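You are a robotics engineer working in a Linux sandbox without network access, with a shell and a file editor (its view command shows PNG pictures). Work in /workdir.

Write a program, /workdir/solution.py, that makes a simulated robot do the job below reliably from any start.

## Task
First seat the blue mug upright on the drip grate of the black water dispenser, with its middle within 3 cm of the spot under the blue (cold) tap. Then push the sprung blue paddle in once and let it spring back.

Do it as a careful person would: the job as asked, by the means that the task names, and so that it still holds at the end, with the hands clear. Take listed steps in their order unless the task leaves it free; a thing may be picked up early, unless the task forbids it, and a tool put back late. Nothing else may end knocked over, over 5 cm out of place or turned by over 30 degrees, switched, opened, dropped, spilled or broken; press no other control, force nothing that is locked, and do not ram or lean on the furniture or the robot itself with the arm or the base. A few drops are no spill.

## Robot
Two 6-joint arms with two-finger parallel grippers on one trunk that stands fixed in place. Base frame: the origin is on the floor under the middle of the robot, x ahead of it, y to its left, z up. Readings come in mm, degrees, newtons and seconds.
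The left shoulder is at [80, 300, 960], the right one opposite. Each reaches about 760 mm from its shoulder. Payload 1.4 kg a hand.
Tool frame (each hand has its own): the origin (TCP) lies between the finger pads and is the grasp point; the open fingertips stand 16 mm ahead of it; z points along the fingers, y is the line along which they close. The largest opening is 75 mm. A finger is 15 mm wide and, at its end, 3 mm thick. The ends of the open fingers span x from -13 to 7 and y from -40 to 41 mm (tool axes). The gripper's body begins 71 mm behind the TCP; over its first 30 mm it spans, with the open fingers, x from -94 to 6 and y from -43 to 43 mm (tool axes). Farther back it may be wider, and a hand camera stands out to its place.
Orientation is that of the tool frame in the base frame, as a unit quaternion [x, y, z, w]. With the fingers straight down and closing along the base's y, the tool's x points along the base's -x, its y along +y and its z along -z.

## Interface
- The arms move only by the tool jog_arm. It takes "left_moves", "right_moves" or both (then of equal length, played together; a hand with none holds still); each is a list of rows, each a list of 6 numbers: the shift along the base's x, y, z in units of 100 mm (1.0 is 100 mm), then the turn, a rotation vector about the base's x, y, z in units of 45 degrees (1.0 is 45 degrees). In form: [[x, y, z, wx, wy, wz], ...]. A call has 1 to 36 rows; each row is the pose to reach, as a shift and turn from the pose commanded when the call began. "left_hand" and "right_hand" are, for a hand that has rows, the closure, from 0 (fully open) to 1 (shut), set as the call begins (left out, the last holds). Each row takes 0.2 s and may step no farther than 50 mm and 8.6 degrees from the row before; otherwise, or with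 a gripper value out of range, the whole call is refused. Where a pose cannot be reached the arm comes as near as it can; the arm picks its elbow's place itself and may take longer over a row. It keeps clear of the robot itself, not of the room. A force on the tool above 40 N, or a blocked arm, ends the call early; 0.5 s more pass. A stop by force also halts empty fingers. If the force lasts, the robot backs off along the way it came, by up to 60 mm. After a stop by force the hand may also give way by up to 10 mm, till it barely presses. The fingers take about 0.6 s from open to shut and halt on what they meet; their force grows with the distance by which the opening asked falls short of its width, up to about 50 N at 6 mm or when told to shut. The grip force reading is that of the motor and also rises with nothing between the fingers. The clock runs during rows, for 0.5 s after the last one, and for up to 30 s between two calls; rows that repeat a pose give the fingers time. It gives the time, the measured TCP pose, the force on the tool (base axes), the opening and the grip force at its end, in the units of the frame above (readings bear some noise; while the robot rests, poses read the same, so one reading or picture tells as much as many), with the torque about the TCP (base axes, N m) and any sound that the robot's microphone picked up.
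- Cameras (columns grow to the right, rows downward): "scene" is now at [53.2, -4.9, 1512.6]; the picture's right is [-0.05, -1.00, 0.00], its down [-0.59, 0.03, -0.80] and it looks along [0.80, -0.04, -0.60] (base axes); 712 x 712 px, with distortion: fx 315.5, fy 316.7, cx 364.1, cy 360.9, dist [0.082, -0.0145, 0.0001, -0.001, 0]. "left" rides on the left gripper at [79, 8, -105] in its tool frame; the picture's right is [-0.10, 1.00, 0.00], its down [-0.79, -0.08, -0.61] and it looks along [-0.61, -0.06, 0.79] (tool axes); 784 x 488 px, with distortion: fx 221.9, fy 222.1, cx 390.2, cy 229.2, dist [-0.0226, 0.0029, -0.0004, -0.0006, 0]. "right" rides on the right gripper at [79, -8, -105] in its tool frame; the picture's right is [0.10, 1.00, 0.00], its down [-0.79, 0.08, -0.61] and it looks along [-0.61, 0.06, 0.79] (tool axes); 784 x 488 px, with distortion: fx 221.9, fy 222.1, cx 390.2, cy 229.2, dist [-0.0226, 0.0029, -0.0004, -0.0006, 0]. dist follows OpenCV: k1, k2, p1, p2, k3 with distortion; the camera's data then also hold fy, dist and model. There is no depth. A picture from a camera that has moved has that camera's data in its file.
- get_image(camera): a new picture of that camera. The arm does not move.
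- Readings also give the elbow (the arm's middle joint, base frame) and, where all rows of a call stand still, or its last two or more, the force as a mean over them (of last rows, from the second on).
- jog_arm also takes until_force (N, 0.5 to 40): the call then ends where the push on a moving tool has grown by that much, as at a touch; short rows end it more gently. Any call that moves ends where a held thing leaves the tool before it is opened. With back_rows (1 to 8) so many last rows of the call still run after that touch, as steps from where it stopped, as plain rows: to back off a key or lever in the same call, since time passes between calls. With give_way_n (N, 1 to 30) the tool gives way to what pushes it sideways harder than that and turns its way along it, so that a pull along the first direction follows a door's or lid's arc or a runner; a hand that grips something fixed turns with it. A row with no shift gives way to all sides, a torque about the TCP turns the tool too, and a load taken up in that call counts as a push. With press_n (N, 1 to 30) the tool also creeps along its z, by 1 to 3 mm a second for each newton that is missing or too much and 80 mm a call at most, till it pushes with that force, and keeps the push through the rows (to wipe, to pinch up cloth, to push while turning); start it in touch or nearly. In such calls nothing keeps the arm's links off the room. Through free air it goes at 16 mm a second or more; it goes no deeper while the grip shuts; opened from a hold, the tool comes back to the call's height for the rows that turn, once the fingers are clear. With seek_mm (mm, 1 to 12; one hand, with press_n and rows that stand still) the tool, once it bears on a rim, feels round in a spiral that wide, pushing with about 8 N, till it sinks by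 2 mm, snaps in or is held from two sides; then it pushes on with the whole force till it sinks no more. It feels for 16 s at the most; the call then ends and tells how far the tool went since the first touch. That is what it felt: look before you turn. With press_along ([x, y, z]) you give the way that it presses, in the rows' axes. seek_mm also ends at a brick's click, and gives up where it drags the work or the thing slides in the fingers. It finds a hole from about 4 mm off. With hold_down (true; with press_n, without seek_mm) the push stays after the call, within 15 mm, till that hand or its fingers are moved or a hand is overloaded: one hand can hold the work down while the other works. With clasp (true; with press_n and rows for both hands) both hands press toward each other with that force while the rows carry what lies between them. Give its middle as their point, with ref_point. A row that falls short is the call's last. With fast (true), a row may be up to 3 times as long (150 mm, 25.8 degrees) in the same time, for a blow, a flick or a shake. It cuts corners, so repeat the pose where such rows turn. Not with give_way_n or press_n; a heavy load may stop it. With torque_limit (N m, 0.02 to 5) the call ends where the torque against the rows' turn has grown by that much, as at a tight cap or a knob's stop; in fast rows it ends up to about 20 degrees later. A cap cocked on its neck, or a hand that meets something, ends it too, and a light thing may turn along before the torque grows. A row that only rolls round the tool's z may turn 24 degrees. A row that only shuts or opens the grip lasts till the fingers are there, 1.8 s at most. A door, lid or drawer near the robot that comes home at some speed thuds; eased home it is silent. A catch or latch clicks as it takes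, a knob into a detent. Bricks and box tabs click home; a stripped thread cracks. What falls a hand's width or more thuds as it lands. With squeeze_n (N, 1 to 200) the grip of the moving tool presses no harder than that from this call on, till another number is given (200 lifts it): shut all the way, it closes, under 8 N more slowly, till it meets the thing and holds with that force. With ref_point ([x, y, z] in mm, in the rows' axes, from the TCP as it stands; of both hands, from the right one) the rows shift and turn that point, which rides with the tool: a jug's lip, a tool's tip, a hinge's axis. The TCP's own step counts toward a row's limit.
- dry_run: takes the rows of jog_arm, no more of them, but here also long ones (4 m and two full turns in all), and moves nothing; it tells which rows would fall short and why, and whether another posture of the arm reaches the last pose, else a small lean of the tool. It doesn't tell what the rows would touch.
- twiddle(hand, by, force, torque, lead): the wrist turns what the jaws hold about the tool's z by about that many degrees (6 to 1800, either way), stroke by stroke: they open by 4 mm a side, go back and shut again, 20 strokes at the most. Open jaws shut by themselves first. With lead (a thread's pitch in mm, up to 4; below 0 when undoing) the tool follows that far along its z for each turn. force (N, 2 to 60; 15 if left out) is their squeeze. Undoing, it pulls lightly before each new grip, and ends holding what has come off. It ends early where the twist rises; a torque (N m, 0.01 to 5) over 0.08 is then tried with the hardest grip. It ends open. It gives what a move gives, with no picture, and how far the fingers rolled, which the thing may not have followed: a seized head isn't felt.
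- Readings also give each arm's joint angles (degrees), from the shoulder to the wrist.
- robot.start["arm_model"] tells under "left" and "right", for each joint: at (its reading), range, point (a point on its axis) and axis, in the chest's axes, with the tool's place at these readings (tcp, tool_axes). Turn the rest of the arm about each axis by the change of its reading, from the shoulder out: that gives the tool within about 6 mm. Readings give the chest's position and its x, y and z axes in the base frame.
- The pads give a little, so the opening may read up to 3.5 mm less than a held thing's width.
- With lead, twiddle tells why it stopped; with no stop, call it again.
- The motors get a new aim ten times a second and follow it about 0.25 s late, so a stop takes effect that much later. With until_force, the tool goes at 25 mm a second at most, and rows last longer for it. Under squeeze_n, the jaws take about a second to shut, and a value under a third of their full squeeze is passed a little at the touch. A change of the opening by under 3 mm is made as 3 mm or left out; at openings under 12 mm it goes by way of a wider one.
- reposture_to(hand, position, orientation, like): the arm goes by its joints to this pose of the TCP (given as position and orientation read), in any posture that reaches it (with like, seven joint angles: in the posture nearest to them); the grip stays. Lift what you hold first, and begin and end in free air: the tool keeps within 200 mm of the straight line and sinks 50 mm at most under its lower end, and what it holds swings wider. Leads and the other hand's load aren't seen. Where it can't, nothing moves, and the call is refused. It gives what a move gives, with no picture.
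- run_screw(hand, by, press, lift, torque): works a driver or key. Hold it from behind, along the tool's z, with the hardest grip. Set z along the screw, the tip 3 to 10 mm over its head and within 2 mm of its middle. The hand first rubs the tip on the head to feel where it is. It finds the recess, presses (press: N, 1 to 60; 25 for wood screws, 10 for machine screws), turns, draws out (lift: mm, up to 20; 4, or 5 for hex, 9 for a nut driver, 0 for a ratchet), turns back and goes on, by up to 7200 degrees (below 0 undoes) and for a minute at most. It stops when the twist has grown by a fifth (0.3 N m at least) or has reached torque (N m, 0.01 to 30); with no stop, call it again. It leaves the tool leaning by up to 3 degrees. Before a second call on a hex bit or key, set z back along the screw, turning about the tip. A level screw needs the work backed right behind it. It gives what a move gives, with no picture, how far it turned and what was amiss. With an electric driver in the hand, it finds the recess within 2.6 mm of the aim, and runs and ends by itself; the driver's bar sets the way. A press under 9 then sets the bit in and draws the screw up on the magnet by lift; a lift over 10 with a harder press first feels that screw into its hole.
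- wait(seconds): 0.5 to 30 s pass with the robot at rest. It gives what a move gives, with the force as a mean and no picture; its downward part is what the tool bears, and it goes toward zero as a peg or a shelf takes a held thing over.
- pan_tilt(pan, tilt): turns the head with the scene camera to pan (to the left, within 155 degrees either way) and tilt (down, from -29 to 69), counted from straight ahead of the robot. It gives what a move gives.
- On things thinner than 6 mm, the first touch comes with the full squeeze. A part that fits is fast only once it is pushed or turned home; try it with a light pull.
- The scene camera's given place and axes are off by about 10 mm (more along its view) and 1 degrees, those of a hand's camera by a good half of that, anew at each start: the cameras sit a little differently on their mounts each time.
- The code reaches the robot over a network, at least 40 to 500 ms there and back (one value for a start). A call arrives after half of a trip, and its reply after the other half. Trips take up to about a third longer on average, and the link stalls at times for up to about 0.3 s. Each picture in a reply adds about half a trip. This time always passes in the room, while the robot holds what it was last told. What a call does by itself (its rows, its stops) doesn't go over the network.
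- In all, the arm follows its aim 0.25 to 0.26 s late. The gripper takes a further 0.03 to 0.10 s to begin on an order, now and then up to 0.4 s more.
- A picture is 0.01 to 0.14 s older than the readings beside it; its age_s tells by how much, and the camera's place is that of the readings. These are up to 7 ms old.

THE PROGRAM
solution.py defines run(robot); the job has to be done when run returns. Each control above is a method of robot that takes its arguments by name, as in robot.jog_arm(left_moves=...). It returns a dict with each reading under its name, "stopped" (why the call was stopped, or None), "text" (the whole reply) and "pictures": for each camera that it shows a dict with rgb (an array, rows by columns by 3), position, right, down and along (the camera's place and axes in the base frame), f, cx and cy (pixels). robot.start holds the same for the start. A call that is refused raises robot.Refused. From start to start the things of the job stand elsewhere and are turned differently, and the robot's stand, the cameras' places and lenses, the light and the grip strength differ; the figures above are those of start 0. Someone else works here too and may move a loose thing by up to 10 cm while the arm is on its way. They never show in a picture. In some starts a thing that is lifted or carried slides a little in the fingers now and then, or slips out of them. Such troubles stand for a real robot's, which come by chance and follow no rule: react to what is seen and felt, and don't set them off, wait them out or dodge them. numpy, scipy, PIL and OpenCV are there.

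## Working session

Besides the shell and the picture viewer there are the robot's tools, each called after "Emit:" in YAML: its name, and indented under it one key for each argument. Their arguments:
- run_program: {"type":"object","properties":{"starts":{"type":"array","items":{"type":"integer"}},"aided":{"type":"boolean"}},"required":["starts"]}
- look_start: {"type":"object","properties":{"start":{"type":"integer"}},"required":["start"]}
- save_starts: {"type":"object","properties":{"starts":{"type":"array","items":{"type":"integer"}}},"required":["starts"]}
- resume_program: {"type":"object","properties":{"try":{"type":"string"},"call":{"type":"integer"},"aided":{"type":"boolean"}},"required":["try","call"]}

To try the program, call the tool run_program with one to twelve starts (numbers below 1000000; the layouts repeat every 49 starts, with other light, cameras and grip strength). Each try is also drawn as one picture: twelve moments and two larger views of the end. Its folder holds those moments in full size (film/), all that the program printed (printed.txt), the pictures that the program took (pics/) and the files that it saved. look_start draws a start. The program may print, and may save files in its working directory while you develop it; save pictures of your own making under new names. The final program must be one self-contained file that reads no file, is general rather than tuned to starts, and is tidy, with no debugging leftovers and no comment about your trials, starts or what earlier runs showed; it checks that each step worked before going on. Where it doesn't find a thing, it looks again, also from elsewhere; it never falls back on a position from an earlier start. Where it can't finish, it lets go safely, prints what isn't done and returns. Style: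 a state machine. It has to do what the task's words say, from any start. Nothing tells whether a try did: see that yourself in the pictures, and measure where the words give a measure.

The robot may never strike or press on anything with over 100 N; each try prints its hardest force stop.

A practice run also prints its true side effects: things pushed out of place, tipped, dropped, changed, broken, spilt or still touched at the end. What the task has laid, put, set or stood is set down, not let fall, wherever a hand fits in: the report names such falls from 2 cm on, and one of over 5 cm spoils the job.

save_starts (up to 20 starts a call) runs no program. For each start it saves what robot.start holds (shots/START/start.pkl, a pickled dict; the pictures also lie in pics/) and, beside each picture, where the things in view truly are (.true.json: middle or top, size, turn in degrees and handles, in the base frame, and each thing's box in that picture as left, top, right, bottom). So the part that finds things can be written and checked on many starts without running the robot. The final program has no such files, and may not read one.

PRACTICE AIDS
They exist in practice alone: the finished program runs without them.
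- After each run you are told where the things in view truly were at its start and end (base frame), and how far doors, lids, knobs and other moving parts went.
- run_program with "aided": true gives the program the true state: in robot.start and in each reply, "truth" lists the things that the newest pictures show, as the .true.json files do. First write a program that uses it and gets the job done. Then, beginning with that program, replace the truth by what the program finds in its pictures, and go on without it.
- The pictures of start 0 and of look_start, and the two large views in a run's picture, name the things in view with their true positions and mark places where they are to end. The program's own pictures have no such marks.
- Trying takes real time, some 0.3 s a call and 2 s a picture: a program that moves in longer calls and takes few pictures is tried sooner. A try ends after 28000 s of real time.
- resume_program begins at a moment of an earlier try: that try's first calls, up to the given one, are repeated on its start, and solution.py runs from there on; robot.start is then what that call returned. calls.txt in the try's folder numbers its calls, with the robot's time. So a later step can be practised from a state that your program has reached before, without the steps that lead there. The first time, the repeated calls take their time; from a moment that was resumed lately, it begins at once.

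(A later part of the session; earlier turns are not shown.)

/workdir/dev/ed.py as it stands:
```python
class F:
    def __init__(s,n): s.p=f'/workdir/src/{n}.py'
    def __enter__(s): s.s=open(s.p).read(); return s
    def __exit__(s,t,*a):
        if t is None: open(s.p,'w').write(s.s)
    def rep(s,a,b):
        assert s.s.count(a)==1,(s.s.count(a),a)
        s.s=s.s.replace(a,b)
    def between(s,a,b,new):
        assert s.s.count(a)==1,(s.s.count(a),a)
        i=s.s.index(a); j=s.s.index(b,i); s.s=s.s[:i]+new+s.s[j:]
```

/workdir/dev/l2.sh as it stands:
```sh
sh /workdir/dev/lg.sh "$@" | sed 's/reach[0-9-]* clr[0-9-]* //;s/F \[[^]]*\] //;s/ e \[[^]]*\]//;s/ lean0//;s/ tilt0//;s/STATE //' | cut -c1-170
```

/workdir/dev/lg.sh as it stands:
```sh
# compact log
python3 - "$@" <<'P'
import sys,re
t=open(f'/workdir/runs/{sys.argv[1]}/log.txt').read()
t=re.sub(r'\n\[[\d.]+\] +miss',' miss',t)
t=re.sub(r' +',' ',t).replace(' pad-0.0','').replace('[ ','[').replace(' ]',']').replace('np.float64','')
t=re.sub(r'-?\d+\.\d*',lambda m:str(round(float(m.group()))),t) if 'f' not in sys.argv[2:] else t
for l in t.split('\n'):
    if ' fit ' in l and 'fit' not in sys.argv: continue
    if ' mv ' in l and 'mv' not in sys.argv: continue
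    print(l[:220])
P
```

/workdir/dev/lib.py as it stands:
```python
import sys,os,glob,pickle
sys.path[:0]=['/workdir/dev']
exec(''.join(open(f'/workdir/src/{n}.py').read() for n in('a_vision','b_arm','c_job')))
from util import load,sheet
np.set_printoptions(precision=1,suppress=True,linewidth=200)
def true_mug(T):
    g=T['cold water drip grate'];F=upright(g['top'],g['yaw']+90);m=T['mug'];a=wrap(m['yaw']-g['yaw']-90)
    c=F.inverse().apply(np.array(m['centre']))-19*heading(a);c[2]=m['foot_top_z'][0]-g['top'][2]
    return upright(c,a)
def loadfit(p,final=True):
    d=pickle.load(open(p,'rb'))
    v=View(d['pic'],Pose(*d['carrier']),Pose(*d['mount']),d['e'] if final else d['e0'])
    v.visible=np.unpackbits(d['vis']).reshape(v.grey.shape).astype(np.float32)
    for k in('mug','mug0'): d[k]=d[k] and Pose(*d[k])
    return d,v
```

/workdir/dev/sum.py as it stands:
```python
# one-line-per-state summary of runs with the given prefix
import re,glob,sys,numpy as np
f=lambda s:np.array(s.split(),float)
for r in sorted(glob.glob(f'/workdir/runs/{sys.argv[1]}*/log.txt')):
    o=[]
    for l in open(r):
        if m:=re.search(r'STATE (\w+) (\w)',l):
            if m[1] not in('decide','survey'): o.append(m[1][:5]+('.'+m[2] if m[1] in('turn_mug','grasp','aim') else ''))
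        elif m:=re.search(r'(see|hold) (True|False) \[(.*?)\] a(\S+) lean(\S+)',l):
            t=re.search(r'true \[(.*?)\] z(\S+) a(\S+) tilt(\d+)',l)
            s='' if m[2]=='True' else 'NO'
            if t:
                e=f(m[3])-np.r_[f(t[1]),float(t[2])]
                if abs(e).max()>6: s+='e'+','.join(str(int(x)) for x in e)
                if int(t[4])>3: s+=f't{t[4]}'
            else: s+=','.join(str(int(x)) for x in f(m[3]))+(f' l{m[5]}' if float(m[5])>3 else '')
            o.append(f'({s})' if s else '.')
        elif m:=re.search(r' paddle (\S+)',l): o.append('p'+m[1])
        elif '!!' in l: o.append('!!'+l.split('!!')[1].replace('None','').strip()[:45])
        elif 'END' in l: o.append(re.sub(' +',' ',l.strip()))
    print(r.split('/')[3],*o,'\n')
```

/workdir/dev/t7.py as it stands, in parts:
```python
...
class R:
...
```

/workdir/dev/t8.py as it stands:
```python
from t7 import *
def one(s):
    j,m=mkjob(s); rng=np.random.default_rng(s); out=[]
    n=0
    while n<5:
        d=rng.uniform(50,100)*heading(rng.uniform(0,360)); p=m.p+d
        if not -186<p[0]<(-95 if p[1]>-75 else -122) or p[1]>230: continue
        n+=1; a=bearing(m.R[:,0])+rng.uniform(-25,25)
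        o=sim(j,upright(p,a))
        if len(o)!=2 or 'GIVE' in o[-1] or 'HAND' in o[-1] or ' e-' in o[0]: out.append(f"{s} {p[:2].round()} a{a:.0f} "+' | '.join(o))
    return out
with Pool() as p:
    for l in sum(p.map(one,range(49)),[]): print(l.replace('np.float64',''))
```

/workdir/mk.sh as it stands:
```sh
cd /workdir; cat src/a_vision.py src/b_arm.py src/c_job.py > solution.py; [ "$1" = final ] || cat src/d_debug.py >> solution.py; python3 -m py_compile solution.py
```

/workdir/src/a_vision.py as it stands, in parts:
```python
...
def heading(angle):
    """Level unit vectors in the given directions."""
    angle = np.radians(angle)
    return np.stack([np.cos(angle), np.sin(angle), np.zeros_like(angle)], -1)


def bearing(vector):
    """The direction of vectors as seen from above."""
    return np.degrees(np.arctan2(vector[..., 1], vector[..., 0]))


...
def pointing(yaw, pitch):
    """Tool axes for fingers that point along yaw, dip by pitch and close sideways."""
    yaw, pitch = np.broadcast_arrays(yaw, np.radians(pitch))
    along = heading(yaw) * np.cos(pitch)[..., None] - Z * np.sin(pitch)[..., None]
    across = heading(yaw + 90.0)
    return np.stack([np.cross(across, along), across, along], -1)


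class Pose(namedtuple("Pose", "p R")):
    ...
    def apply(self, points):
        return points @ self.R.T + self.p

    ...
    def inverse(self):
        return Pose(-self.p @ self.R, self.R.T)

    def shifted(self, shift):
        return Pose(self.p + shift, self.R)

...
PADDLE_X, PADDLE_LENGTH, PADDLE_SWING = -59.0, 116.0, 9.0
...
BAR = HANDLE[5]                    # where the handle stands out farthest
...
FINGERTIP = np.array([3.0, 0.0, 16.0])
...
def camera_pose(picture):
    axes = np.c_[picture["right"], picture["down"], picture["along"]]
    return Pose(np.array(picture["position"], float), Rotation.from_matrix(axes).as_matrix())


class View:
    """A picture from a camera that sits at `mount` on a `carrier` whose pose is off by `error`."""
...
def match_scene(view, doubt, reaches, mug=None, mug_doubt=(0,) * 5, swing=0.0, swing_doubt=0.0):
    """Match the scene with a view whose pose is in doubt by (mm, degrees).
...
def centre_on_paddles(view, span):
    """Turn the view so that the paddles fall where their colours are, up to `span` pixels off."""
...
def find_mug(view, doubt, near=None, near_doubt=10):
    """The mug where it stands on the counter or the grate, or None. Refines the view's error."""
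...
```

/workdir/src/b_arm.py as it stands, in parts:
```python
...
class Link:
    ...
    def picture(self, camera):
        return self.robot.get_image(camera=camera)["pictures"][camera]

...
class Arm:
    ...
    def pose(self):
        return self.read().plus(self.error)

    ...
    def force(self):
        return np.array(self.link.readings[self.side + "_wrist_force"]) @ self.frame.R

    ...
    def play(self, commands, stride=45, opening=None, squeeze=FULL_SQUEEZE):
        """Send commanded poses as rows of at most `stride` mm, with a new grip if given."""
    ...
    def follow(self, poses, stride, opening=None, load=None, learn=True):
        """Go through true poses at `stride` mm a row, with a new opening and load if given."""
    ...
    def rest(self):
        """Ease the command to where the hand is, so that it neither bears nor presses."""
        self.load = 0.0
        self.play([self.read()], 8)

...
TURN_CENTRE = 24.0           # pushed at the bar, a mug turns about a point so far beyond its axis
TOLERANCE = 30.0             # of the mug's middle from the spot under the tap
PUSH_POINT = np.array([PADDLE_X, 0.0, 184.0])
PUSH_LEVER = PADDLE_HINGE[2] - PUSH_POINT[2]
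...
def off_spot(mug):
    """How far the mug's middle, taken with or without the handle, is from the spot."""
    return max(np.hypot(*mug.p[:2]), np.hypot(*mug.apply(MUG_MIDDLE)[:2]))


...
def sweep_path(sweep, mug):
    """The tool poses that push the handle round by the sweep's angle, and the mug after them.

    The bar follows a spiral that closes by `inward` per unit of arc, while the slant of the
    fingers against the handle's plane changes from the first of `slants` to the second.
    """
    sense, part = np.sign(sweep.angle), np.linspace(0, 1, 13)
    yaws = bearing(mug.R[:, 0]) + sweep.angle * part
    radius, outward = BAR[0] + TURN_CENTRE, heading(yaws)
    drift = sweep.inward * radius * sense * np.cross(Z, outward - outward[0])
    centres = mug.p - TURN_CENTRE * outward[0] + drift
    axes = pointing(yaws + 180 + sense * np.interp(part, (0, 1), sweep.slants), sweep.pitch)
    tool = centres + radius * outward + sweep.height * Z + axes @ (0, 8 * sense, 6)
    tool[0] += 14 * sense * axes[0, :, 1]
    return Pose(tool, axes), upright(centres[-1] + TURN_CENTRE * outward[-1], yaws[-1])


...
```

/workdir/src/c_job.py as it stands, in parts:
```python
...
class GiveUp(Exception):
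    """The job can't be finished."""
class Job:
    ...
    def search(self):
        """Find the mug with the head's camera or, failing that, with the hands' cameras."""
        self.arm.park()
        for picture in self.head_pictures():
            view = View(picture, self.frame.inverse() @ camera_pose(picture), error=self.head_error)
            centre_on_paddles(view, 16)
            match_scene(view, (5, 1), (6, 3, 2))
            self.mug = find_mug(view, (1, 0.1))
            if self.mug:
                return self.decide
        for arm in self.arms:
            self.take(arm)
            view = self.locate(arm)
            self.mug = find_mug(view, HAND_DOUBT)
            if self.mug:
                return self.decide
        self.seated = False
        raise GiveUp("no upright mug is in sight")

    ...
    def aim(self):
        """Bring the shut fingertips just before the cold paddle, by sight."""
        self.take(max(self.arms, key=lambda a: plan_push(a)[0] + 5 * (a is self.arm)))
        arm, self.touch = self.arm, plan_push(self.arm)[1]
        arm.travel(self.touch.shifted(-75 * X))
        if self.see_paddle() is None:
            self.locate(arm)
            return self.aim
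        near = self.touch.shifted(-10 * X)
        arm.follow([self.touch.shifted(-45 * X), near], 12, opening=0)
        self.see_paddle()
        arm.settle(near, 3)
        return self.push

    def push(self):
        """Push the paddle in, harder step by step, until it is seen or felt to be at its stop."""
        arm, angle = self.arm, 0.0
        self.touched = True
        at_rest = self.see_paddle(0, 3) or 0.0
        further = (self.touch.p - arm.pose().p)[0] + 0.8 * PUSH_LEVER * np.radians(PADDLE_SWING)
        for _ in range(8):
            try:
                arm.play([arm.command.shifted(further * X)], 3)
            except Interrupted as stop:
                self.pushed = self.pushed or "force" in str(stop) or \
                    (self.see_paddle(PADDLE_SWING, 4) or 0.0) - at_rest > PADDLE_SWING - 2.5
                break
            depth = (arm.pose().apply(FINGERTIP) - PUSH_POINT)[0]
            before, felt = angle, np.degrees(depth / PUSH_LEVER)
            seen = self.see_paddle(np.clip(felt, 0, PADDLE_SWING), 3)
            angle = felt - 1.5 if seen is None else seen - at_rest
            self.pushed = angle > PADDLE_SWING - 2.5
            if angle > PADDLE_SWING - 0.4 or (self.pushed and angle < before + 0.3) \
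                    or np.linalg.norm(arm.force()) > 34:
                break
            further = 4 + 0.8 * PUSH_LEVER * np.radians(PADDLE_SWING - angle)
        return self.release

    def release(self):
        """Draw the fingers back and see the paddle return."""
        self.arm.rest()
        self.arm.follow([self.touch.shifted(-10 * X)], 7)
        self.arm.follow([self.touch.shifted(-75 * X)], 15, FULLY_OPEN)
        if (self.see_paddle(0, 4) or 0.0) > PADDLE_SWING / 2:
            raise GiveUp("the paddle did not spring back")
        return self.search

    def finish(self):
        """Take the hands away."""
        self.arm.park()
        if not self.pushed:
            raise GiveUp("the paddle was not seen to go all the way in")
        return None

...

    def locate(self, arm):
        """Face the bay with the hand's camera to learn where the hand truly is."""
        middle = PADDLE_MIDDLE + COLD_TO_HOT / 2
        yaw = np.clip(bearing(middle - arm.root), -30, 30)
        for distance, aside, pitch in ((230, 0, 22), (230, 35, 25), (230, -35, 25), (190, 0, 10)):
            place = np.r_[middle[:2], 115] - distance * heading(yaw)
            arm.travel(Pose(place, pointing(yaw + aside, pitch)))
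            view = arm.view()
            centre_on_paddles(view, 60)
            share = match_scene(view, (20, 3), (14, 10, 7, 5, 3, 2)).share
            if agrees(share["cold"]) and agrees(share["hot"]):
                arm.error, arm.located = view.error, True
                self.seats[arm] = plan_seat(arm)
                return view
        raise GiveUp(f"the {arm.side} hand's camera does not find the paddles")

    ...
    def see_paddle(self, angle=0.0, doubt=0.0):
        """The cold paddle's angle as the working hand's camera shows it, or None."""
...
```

Emit:
run_program:
  starts: [24,7,2,38,41]
  aided: true

```text
start 24: the program ran to its end; ended at 80 s after 55 calls; force stops 0; side effects: none; picture: runs/021_start24/film.png
truly, at the start (base frame, mm): mug middle [577.0, -238.0, 980.0], turned -89.0 degrees; cold water drip grate top [674.0, -152.0, 973.0], turned -89.0 degrees; cold water paddle middle [620.0, -153.0, 1196.0], turned to -0.0 degrees (shut 0.0, open 9.0); cup lid middle [650.0, 182.0, 944.0], turned 99.0 degrees; cup lid middle [650.0, 182.0, 953.0], turned 23.0 degrees; cup lid middle [650.0, 182.0, 962.0], turned 135.0 degrees; cup lid middle [650.0, 182.0, 970.0], turned 82.0 degrees; cup lid middle [650.0, 182.0, 979.0], turned 168.0 degrees; cup lid middle [650.0, 182.0, 988.0], turned -159.0 degrees; cup lid middle [650.0, 182.0, 997.0], turned -58.0 degrees; cup lid middle [650.0, 182.0, 1006.0], turned -158.0 degrees; cup lid middle [650.0, 182.0, 1015.0], turned -132.0 degrees; cup lid middle [650.0, 182.0, 1024.0], turned 129.0 degrees; cup lid middle [650.0, 182.0, 1033.0], turned -129.0 degrees; cup lid middle [650.0, 182.0, 1042.0], turned 100.0 degrees; cup lid middle [650.0, 182.0, 1051.0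], turned 172.0 degrees
truly, at the end (base frame, mm): mug middle [670.0, -148.0, 1020.0], turned -170.0 degrees; cold water drip grate top [674.0, -152.0, 973.0], turned -89.0 degrees; cold water paddle middle [620.0, -153.0, 1196.0], turned to -0.0 degrees (shut 0.0, open 9.0); tea sachet middle [603.0, 671.0, 974.0], turned -89.0 degrees; tea sachet middle [608.0, 672.0, 974.0], turned -89.0 degrees; tea sachet middle [612.0, 671.0, 974.0], turned -89.0 degrees; creamer cup middle [695.0, 449.0, 1004.0], turned 1.0 degrees; creamer cup middle [695.0, 412.0, 1008.0], turned 119.0 degrees; tea sachet middle [617.0, 672.0, 974.0], turned -89.0 degrees; creamer cup middle [700.0, 492.0, 1008.0], turned -20.0 degrees; creamer cup middle [709.0, 471.0, 1027.0], turned -68.0 degrees; carafe regular key middle [622.0, -381.0, 1365.0], slid to -0.0 (shut 0.0, open 3.0); coffee stop key middle [625.0, -491.0, 1373.0], slid to -0.0 (shut 0.0, open 3.0); creamer cup middle [725.0, 388.0, 1004.0], turned -13.0 degrees; cinnamon packet middle [729.0, 423.0, 1174.0], turned -8.0 degrees; creamer cup middle [727.0, 428.0, 994.0], turned -95.0 degrees
truly, parts that move: cold water paddle turns from 0 (shut) to 9 (open) degrees: -0 at the start, -0 to 9 on the way, -0 at the end; coffee drawer slides from 0 (shut) to 360 (open) mm: 0 at the start, 0 to 0 on the way, 0 at the end; carafe regular key slides from 0 (shut) to 3 (open) mm: -0 at the start, -0 to -0 on the way, -0 at the end; coffee stop key slides from 0 (shut) to 3 (open) mm: -0 at the start, -0 to -0 on the way, -0 at the end; hot water paddle turns from 0 (shut) to 9 (open) degrees: -0 at the start, -0 to -0 on the way, -0 at the end; hot water safety key slides from 0 (shut) to 3 (open) mm: -0 at the start, -0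 to -0 on the way, -0 at the end; large regular key slides from 0 (shut) to 3 (open) mm: -0 at the start, -0 to -0 on the way, -0 at the end; small regular key slides from 0 (shut) to 3 (open) mm: -0 at the start, -0 to -0 on the way, -0 at the end
Done: the mug stands under the cold tap, and the paddle was pushed once.

start 7: the program ran to its end; ended at 89 s after 55 calls; force stops 0; side effects: none; picture: runs/021_start7/film.png
truly, at the start (base frame, mm): mug middle [613.0, -510.0, 977.0], turned -84.0 degrees; cold water drip grate top [722.0, -89.0, 970.0], turned -84.0 degrees; cold water paddle middle [668.0, -95.0, 1193.0], turned to -0.0 degrees (shut 0.0, open 9.0); cup lid middle [668.0, 241.0, 941.0], turned 104.0 degrees; cup lid middle [668.0, 241.0, 949.0], turned 28.0 degrees; cup lid middle [668.0, 241.0, 958.0], turned 140.0 degrees; cup lid middle [668.0, 241.0, 967.0], turned 87.0 degrees; cup lid middle [668.0, 241.0, 976.0], turned 173.0 degrees; cup lid middle [668.0, 241.0, 985.0], turned -154.0 degrees; cup lid middle [668.0, 241.0, 994.0], turned -53.0 degrees; cup lid middle [668.0, 241.0, 1003.0], turned -153.0 degrees; cup lid middle [668.0, 241.0, 1012.0], turned -127.0 degrees; cup lid middle [668.0, 241.0, 1021.0], turned 134.0 degrees; cup lid middle [668.0, 241.0, 1030.0], turned -124.0 degrees; cup lid middle [668.0, 241.0, 1038.0], turned 105.0 degrees; cup lid middle [668.0, 241.0, 1047.0], turned 177.0 degrees
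truly, at the end (base frame, mm): mug middle [711.0, -86.0, 1017.0], turned -164.0 degrees; cold water drip grate top [722.0, -89.0, 970.0], turned -84.0 degrees; cold water paddle middle [668.0, -95.0, 1193.0], turned to -0.0 degrees (shut 0.0, open 9.0); tea sachet middle [583.0, 725.0, 971.0], turned -84.0 degrees; tea sachet middle [587.0, 725.0, 971.0], turned -84.0 degrees; tea sachet middle [592.0, 726.0, 971.0], turned -84.0 degrees; cup lid middle [668.0, 241.0, 1083.0], turned -19.0 degrees; cup lid middle [668.0, 241.0, 1074.0], turned -166.0 degrees; cup lid middle [668.0, 241.0, 1065.0], turned -163.0 degrees; cup lid middle [668.0, 241.0, 1056.0], turned 64.0 degrees; cup lid middle [668.0, 241.0, 1047.0], turned 177.0 degrees; cup lid middle [668.0, 241.0, 1038.0], turned 105.0 degrees; cup lid middle [668.0, 241.0, 1030.0], turned -124.0 degrees; cup lid middle [668.0, 241.0, 1021.0], turned 134.0 degrees; cup lid middle [668.0, 241.0, 1012.0], turned -127.0 degrees; cup lid middle [668.0, 241.0, 1003.0], turned -153.0 degrees
truly, parts that move: cold water paddle turns from 0 (shut) to 9 (open) degrees: -0 at the start, -0 to 8.6 on the way, -0 at the end; hot water paddle turns from 0 (shut) to 9 (open) degrees: -0 at the start, -0 to -0 on the way, -0 at the end; hot water safety key slides from 0 (shut) to 3 (open) mm: -0 at the start, -0 to -0 on the way, -0 at the end; carafe regular key slides from 0 (shut) to 3 (open) mm: -0 at the start, -0 to -0 on the way, -0 at the end; large regular key slides from 0 (shut) to 3 (open) mm: -0 at the start, -0 to -0 on the way, -0 at the end; coffee drawer slides from 0 (shut) to 360 (open) mm: 0 at the start, 0 to 0 on the way, 0 at the end; juice drawer slides from 0 (shut) to 360 (open) mm: 0 at the start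, 0 to 0 on the way, 0 at the end; carafe decaf key slides from 0 (shut) to 3 (open) mm: -0 at the start, -0 to -0 on the way, -0 at the end
Done: the mug stands under the cold tap, and the paddle was pushed once.

start 2: the program ran to its end; ended at 105 s after 62 calls; force stops 0; side effects: none; picture: runs/021_start2/film.png
truly, at the start (base frame, mm): mug middle [660.0, -58.0, 965.0], turned -94.0 degrees; cold water drip grate top [817.0, 156.0, 957.0], turned -94.0 degrees; cold water paddle middle [763.0, 160.0, 1181.0], turned to -0.0 degrees (shut 0.0, open 9.0); stirrer pot middle [760.0, -430.0, 985.0], turned -114.0 degrees; stirrer middle [756.0, -445.0, 986.0], turned 113.0 degrees; stirrer middle [760.0, -461.0, 990.0], turned 94.0 degrees; stirrer middle [785.0, -448.0, 990.0], turned 145.0 degrees
truly, at the end (base frame, mm): mug middle [796.0, 170.0, 1005.0], turned 171.0 degrees; cold water drip grate top [817.0, 156.0, 957.0], turned -94.0 degrees; cold water paddle middle [763.0, 160.0, 1181.0], turned to -0.0 degrees (shut 0.0, open 9.0)
truly, parts that move: cold water paddle turns from 0 (shut) to 9 (open) degrees: -0 at the start, -0 to 9 on the way, -0 at the end; hot water paddle turns from 0 (shut) to 9 (open) degrees: -0 at the start, -0 to -0 on the way, -0 at the end; hot water safety key slides from 0 (shut) to 3 (open) mm: -0 at the start, -0 to -0 on the way, -0 at the end; carafe regular key slides from 0 (shut) to 3 (open) mm: -0 at the start, -0 to -0 on the way, -0 at the end; large regular key slides from 0 (shut) to 3 (open) mm: -0 at the start, -0 to -0 on the way, -0 at the end; small regular key slides from 0 (shut) to 3 (open) mm: -0 at the start, -0 to -0 on the way, -0 at the end; coffee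 stop key slides from 0 (shut) to 3 (open) mm: -0 at the start, -0 to -0 on the way, -0 at the end; coffee drawer slides from 0 (shut) to 360 (open) mm: 0 at the start, 0 to 0 on the way, 0 at the end
Done: the mug stands under the cold tap, and the paddle was pushed once.

start 38: the program ran to its end; ended at 91 s after 57 calls; force stops 0; side effects: none; picture: runs/021_start38/film.png
truly, at the start (base frame, mm): mug middle [565.0, 128.0, 965.0], turned -96.0 degrees; cold water drip grate top [726.0, -68.0, 958.0], turned -96.0 degrees; cold water paddle middle [673.0, -63.0, 1181.0], turned to -0.0 degrees (shut 0.0, open 9.0); coffee drawer middle [699.0, -338.0, 752.0], slid to 0.0 (shut 0.0, open 360.0); cup lid middle [743.0, 266.0, 929.0], turned 92.0 degrees; cup lid middle [743.0, 266.0, 938.0], turned 16.0 degrees; cup lid middle [743.0, 266.0, 946.0], turned 128.0 degrees; cup lid middle [743.0, 266.0, 955.0], turned 75.0 degrees; cup lid middle [743.0, 266.0, 964.0], turned 161.0 degrees; cup lid middle [743.0, 266.0, 973.0], turned -166.0 degrees; cup lid middle [743.0, 266.0, 982.0], turned -65.0 degrees; cup lid middle [743.0, 266.0, 991.0], turned -165.0 degrees; cup lid middle [743.0, 266.0, 1000.0], turned -139.0 degrees; cup lid middle [743.0, 266.0, 1009.0], turned 122.0 degrees; cup lid middle [743.0, 266.0, 1018.0], turned -136.0 degrees; cup lid middle [743.0, 266.0, 1027.0], turned 93.0 degrees
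truly, at the end (base frame, mm): mug middle [716.0, -65.0, 1005.0], turned -178.0 degrees; cold water drip grate top [726.0, -68.0, 958.0], turned -96.0 degrees; cold water paddle middle [673.0, -63.0, 1181.0], turned to -0.0 degrees (shut 0.0, open 9.0); stirrer pot middle [652.0, -653.0, 985.0], turned -116.0 degrees; stirrer middle [647.0, -667.0, 987.0], turned 111.0 degrees; stirrer middle [651.0, -683.0, 991.0], turned 92.0 degrees; carafe decaf key middle [624.0, -508.0, 1350.0], slid to -0.0 (shut 0.0, open 3.0); coffee stop key middle [635.0, -399.0, 1358.0], slid to -0.0 (shut 0.0, open 3.0); stirrer middle [677.0, -671.0, 991.0], turned 143.0 degrees
truly, parts that move: cold water paddle turns from 0 (shut) to 9 (open) degrees: -0 at the start, -0 to 9 on the way, -0 at the end; coffee drawer slides from 0 (shut) to 360 (open) mm: 0 at the start, 0 to 0 on the way, 0 at the end; carafe decaf key slides from 0 (shut) to 3 (open) mm: -0 at the start, -0 to -0 on the way, -0 at the end; coffee stop key slides from 0 (shut) to 3 (open) mm: -0 at the start, -0 to -0 on the way, -0 at the end; large decaf key slides from 0 (shut) to 3 (open) mm: -0 at the start, -0 to -0 on the way, -0 at the end; hot water paddle turns from 0 (shut) to 9 (open) degrees: -0 at the start, -0 to -0 on the way, -0 at the end; hot water safety key slides from 0 (shut) to 3 (open) mm: -0 at the start, -0 to -0 on the way, -0 at the end; carafe regular key slides from 0 (shut) to 3 (open) mm: -0 at the start, -0 to -0 on the way, -0 at the end
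Done: the mug stands under the cold tap, and the paddle was pushed once.

start 41: the program ran to its end; ended at 119 s after 75 calls; force stops 1, the hardest at 40 N; side effects: none; picture: runs/021_start41/film.png
truly, at the start (base frame, mm): mug middle [645.0, 76.0, 974.0], turned -83.0 degrees; cold water drip grate top [787.0, -49.0, 966.0], turned -83.0 degrees; cold water paddle middle [733.0, -56.0, 1190.0], turned to -0.0 degrees (shut 0.0, open 9.0); cup lid middle [730.0, 280.0, 937.0], turned 104.0 degrees; cup lid middle [730.0, 280.0, 946.0], turned 29.0 degrees; cup lid middle [730.0, 280.0, 955.0], turned 141.0 degrees; cup lid middle [730.0, 280.0, 964.0], turned 87.0 degrees; cup lid middle [730.0, 280.0, 973.0], turned 173.0 degrees; cup lid middle [730.0, 280.0, 982.0], turned -153.0 degrees; cup lid middle [730.0, 280.0, 990.0], turned -53.0 degrees; cup lid middle [730.0, 280.0, 999.0], turned -152.0 degrees; cup lid middle [730.0, 280.0, 1008.0], turned -127.0 degrees; cup lid middle [730.0, 280.0, 1017.0], turned 134.0 degrees; cup lid middle [730.0, 280.0, 1026.0], turned -123.0 degrees; cup lid middle [730.0, 280.0, 1035.0], turned 106.0 degrees; cup lid middle [730.0, 280.0, 1044.0], turned 177.0 degrees
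truly, at the end (base frame, mm): mug middle [767.0, -63.0, 1014.0], turned -163.0 degrees; cold water drip grate top [787.0, -49.0, 966.0], turned -83.0 degrees; cold water paddle middle [733.0, -56.0, 1190.0], turned to -0.0 degrees (shut 0.0, open 9.0)
truly, parts that move: cold water paddle turns from 0 (shut) to 9 (open) degrees: -0 at the start, -0 to 8.3 on the way, -0 at the end; coffee drawer slides from 0 (shut) to 360 (open) mm: 0 at the start, 0 to 0 on the way, 0 at the end; hot water paddle turns from 0 (shut) to 9 (open) degrees: -0 at the start, -0 to -0 on the way, -0 at the end; hot water safety key slides from 0 (shut) to 3 (open) mm: -0 at the start, -0 to -0 on the way, -0 at the end; carafe regular key slides from 0 (shut) to 3 (open) mm: -0 at the start, -0 to -0 on the way, -0 at the end; cup drawer slides from 0 (shut) to 360 (open) mm: 0 at the start, 0 to 0 on the way, 0 at the end; large regular key slides from 0 (shut) to 3 (open) mm: -0 at the start, -0 to -0 on the way, -0 at the end; small regular key slides from 0 (shut) to 3 (open) mm: -0 at the start, -0 to -0 on the way, -0 at the end
Done: the mug stands under the cold tap, and the paddle was pushed once.
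```

```bash
cd /workdir && python3 dev/sum.py 021
```

```text
021_start2 searc turn_.r . . . grasp.l . . . lift . carry . . . . set_d . look_ . aim.l p0.0 p0.0 push p0.1 p6.7 !!['heard: thud'] p9.5 relea p-4.1 searc finis [104.1] END [-2.7 10.2 0. ] a175 lean0.0 | true [-3. 10.8] z0 a175 tilt0 pad-0.0 cpu 10 

021_start24 searc turn_.r . . . grasp.r . . . lift . carry . . set_d . look_ . aim.r p0.0 p0.0 push p-0.0 p3.0 p7.6 !!['heard: thud'] p9.3 relea p-2.7 searc finis [79.5] END [16. 7. 0.] a-169 lean0.0 | true [14.8 7. ] z0 a-171 tilt0 pad-0.0 cpu 9 

021_start38 searc turn_.r . . . grasp.r . . . lift . carry . . set_d . look_ . aim.r p0.0 p0.0 push p-1.2 p2.5 p6.6 !!['heard: thud'] p7.7 relea p-3.5 searc finis [90.1] END [10. 5. 0.] a-172 lean0.0 | true [8.6 4.6] z0 a-172 tilt0 pad-0.0 cpu 9 

021_start41 searc turn_.r . . . turn_.r . . . turn_.r . . . grasp.r . . . lift . carry . . . set_d . look_ (e7,3,0) aim.r p0.0 p0.0 push p-0.2 p5.1 !!stopped in row 3 (right hand): the force on t relea p-3.3 searc finis [118.8] END [ 0.1 -8.4 0. ] a-169 lean0.0 | true [-2.8 -8.2] z0 a-170 tilt0 pad-0.0 cpu 14 

021_start7 searc turn_.r . . . grasp.r . . . lift . carry . . set_d (e1,-1,7) look_ . aim.r p0.0 p0.0 push p-0.3 p4.1 p8.5 relea p-2.4 searc finis [88.5] END [9.9 7.9 0. ] a-169 lean0.0 | true [8.1 7.4] z0 a-170 tilt0 pad-0.0 cpu 9 
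```

```bash
cd /workdir && sh dev/l2.sh 021_start41 f | sed -n '/turn_mug/,/ grasp/p'; sh dev/lg.sh 021_start41 mv | sed -n '/STATE push/,/STATE search/p' | cut -c1-230
```

```text
[13.3] turn_mug right ((-90.27505973219752), 0.12, 56, (90, 5), 22) | true [-125.7 160.4] z-40 a-90
[16.3] see True [-124.3 157.1 -40.] a-86.0 | true [-125.7 160.4] z-40 a-90
[19.4] see True [-123.9 156.8 -40.] a-86.0 | true [-125.7 160.4] z-40 a-90
[29.9] see True [-125. 158.9 -40.] a-95.0 | true [-125.4 160.4] z-40 a-91
[29.9] decide right | true [-125.4 160.4] z-40 a-91
[29.9] turn_mug right ((-84.994132250083), 0.12, 56, (78, 5), 22) | true [-125.4 160.4] z-40 a-91
[34.2] see True [-124. 158. -40.] a-91.0 | true [-125.4 160.4] z-40 a-91
[37.2] see True [-122.8 157.7 -40.] a-31.0 | true [-125.4 160.4] z-40 a-91
[47.5] see True [-127.3 161.7 -40.] a-111.0 | true [-127.7 163.8] z-40 a-98
[47.5] decide right | true [-127.7 163.8] z-40 a-98
[47.5] turn_mug right ((-69.01615090370285), 0.12, 56, (50, 5), 14) | true [-127.7 163.8] z-40 a-98
[52.0] see True [-125.7 163.4 -40.] a-99.0 | true [-127.7 163.8] z-40 a-98
[55.1] see True [-126.9 163.6 -40.] a-9.0 | true [-127.7 163.8] z-40 a-98
[65.5] see True [-118.9 214.3 -40.] a-154.0 | true [-119.7 215.5] z-40 a-154
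[65.5] decide right | true [-119.7 215.5] z-40 a-154
[65.5] grasp right | true [-119.7 215.5] z-40 a-154
[106] STATE push right | true [-3 -8] z0 a-170 tilt0
[106] paddle 0 tip [-11 -1 1] F [-2 0 1] e [5 14 -10 -1 3 0]
[108] mv r 1 [-65 -3 179] y9 p-14 reach48 clr-12 cmd [5 0 -7] F [-17 -4 -2] w 0 
[108] paddle 5 tip [10 -1 -4] F [-17 -4 -2] e [5 14 -10 -1 3 0] 0 pad5
[110] !! stopped in row 3 (right hand): the force on the tool passed its limit at 40 N (the readings are from after the stop); the commanded pose is now the measured one ['heard: thud', 'stopped in row 3 (right hand): th
[110] STATE release right | true [-3 -8] z0 a-170 tilt0 pad5
[111] mv r 1 [-59 -2 180] y8 p-13 reach41 clr-18 cmd [0 0 0] F [-6 1 0] w 0 
[113] mv r 4 [-84 -2 179] y11 p-14 reach65 clr7 cmd [-5 0 13] F [8 2 0] w 0 miss [-1 0 4 0 0 -1]
[114] mv r 5 [-150 -6 187] y10 p-15 reach85 clr68 cmd [-6 2 8] F [6 2 0] w 75 miss [0 3 -4 0 0 0]
[114] paddle -3 tip [-72 -6 1] F [6 2 0] e [7 12 -14 0 2 0]
[114] STATE search right | true [-3 -8] z0 a-170 tilt0
```

```bash
cd /workdir/dev; python3 - <<'E'
from ed import F
with F('b_arm') as f:
    f.between("    The bar follows a spiral","    tool = centres",'''    The slant of the fingers against the handle's plane goes from the first of `slants` to the
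    second. The bar follows a spiral that closes by `inward` per unit of arc, and faster while
    the slant is so steep that the fingers would slide off.
    """
    sense = np.sign(sweep.angle)
    yaws = bearing(mug.R[:, 0]) + np.linspace(0, sweep.angle, 13)
    slants = np.linspace(*sweep.slants, len(yaws))
    radius, outward = BAR[0] + TURN_CENTRE, heading(yaws)
    inward = np.maximum(sweep.inward, 0.25 * np.tan(np.radians(slants - 12)))
    drift = inward[:, None] * outward * radius * np.radians(abs(yaws[1] - yaws[0]))
    centres = mug.p - TURN_CENTRE * outward[0] - np.cumsum(drift, 0) + (drift + drift[0]) / 2
    axes = pointing(yaws + 180 + sense * slants, sweep.pitch)
''')
with F('c_job') as f:
    f.between("    def push(self):","    def finish",'''    def push(self):
        """Push the paddle in, harder step by step, until it is seen or felt to be at its stop."""
        arm, angle, stride = self.arm, 0.0, 3.0
        self.touched = True
        at_rest = self.see_paddle(0, 3) or 0.0
        further = (self.touch.p - arm.pose().p)[0] + 0.8 * PUSH_LEVER * np.radians(PADDLE_SWING)
        for _ in range(10):
            before, stop = angle, ""
            try:
                arm.play([arm.command.shifted(further * X)], stride)
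            except Interrupted as reason:
                stop = str(reason)
            felt = np.degrees((arm.pose().apply(FINGERTIP) - PUSH_POINT)[0] / PUSH_LEVER)
            seen = self.see_paddle(np.clip(felt, 0, PADDLE_SWING), 3)
            angle = felt - 1.5 if seen is None else seen - at_rest
            self.pushed = max(before, angle) > PADDLE_SWING - (5 if "force" in stop else 2.5)
            stalled = self.pushed and (angle < before + 0.3 or np.linalg.norm(arm.force()) > 32)
            if stop or stalled or angle > PADDLE_SWING - 0.4:
                break
            further = 0.8 * PUSH_LEVER * np.radians(PADDLE_SWING - angle)
            further, stride = further + (2 if angle > before + 2 else 4), 1.5
        return self.release

    def release(self):
        """Draw the fingers back and see the paddle return."""
        self.arm.rest()
        self.arm.follow([self.touch.shifted(-12 * X)], 5)
        angle = self.see_paddle(0, 4) or 0.0
        self.arm.follow([self.touch.shifted(-75 * X)], 15)
        if angle > PADDLE_SWING / 2:
            raise GiveUp("the paddle did not spring back")
        return self.search

''')
    f.rep('''        near = self.touch.shifted(-10 * X)
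''','''        self.mug = self.spot_mug(self.link.picture("scene")) or self.mug
        if off_spot(self.mug) > TOLERANCE:
            return self.search
        near = self.touch.shifted(-10 * X)
''')
    f.between("            view = View(picture, self.frame.inverse()","            if self.mug:\n                return self.decide\n        for arm","            self.mug = self.spot_mug(picture)\n")
    f.rep("    def locate(self, arm):",'''    def spot_mug(self, picture):
        """The standing mug in a picture from the head, or None."""
        view = View(picture, self.frame.inverse() @ camera_pose(picture), error=self.head_error)
        centre_on_paddles(view, 16)
        match_scene(view, (5, 1), (6, 3, 2))
        return find_mug(view, (1, 0.1))

    def locate(self, arm):''')
E
cd ..; sh mk.sh; python3 dev/t7.py | awk -F'sw ' '{print $1 $2}' | sed 's/seats [^]]*]//' | grep -v "(35, \|(50, " | cut -c1-120; cd dev; python3 t8.py | cut -c1-150
```

```text
0 [-169.  103.] a-91  l -89 (0.45, 56, (65, 20), 14) e32 | grasp l m38 [-150.  169.] a0 1.4s
7 [-152. -387.] a-89  r -91 (0.45, 56, (78, 20), 14) e26 | grasp r m38 [-134. -319.] a0 1.6s
12 [-127. -362.] a-89  r -91 (0.12, 56, (65, 20), 30) e13 | grasp l m38 [-138. -319.] a0 1.4s
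14 [-124.  165.] a-89  l -91 (0.12, 56, (65, 20), 30) e17 | grasp l m38 [-135.  208.] a0 1.7s
19 [-179. -188.] a-88  r -107 (0.45, 56, (90, 20), 14) e21 | grasp l m31 [-148. -103.] a-15 1.3s
22 [-102.   19.] a-89  r -76 (0.12, 56, (65, 20), 30) e13 | grasp r m38 [-116.   54.] a15 1.4s
25 [-156. -299.] a-89  r -91 (0.45, 56, (65, 20), 14) e15 | grasp l m21 [-137. -232.] a0 1.3s
27 [-126. -209.] a-90  r -90 (0.12, 56, (78, 20), 30) e16 | grasp r m38 [-133. -157.] a0 1.5s
28 [-123.  -93.] a-89  r -91 (0.12, 56, (78, 20), 30) e12 | grasp r m38 [-131.  -42.] a0 1.4s
35 [-99.  41.] a-89  r -91 (0.12, 56, (78, 5), 30) e14 | grasp r m38 [-109.   90.] a0 1.4s
41 [-126.  159.] a-89  r -76 (0.12, 56, (65, 20), 30) e12 | grasp r m38 [-139.  194.] a15 1.4s
42 [-112.   92.] a-89  l -91 (0.12, 56, (78, 20), 30) e18 | grasp l m38 [-120.  144.] a0 1.4s
0 [-179.  184.] a-114 grasp r m10 [-179.  184.] a66
6 [-102.  -68.] a-74 sw r -106 (0.12, 68, (90, 20), 22) e-0 | grasp l m38 [-120.    5.] a0
7 [-126. -474.] a-91 sw r -89 (0.12, 56, (90, 20), 14) e-9 | grasp r m38 [-129. -410.] a0
11 [-131. -257.] a-67 sw r -113 (0.12, 68, (50, 20), 22) e-0 | grasp l m38 [-154. -217.] a0
13 [-178.   -7.] a-112 grasp r m2 [-178.   -7.] a68
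19 [-122. -221.] a-67 GIVEUP
19 [-175. -242.] a-90 sw r -120 (0.45, 56, (90, 20), 14) e-5 | grasp l m38 [-130. -156.] a-30
19 [-155. -241.] a-87 GIVEUP
19 [-124. -262.] a-92 GIVEUP
19 [-152. -237.] a-88 GIVEUP
20 [-129. -307.] a-75 sw r -105 (0.25, 56, (90, 20), 30) e-0 | grasp l m26 [-138. -231.] a0
25 [-138. -252.] a-65 sw r -115 (0.45, 56, (90, 5), 22) e-8 | grasp l m38 [-137. -159.] a0
28 [-178. -146.] a-113 grasp r m7 [-178. -146.] a67
43 [-125. -145.] a-77 sw r -103 (0.12, 68, (35, 20), 22) e-0 | grasp r m38 [-143. -108.] a0
```

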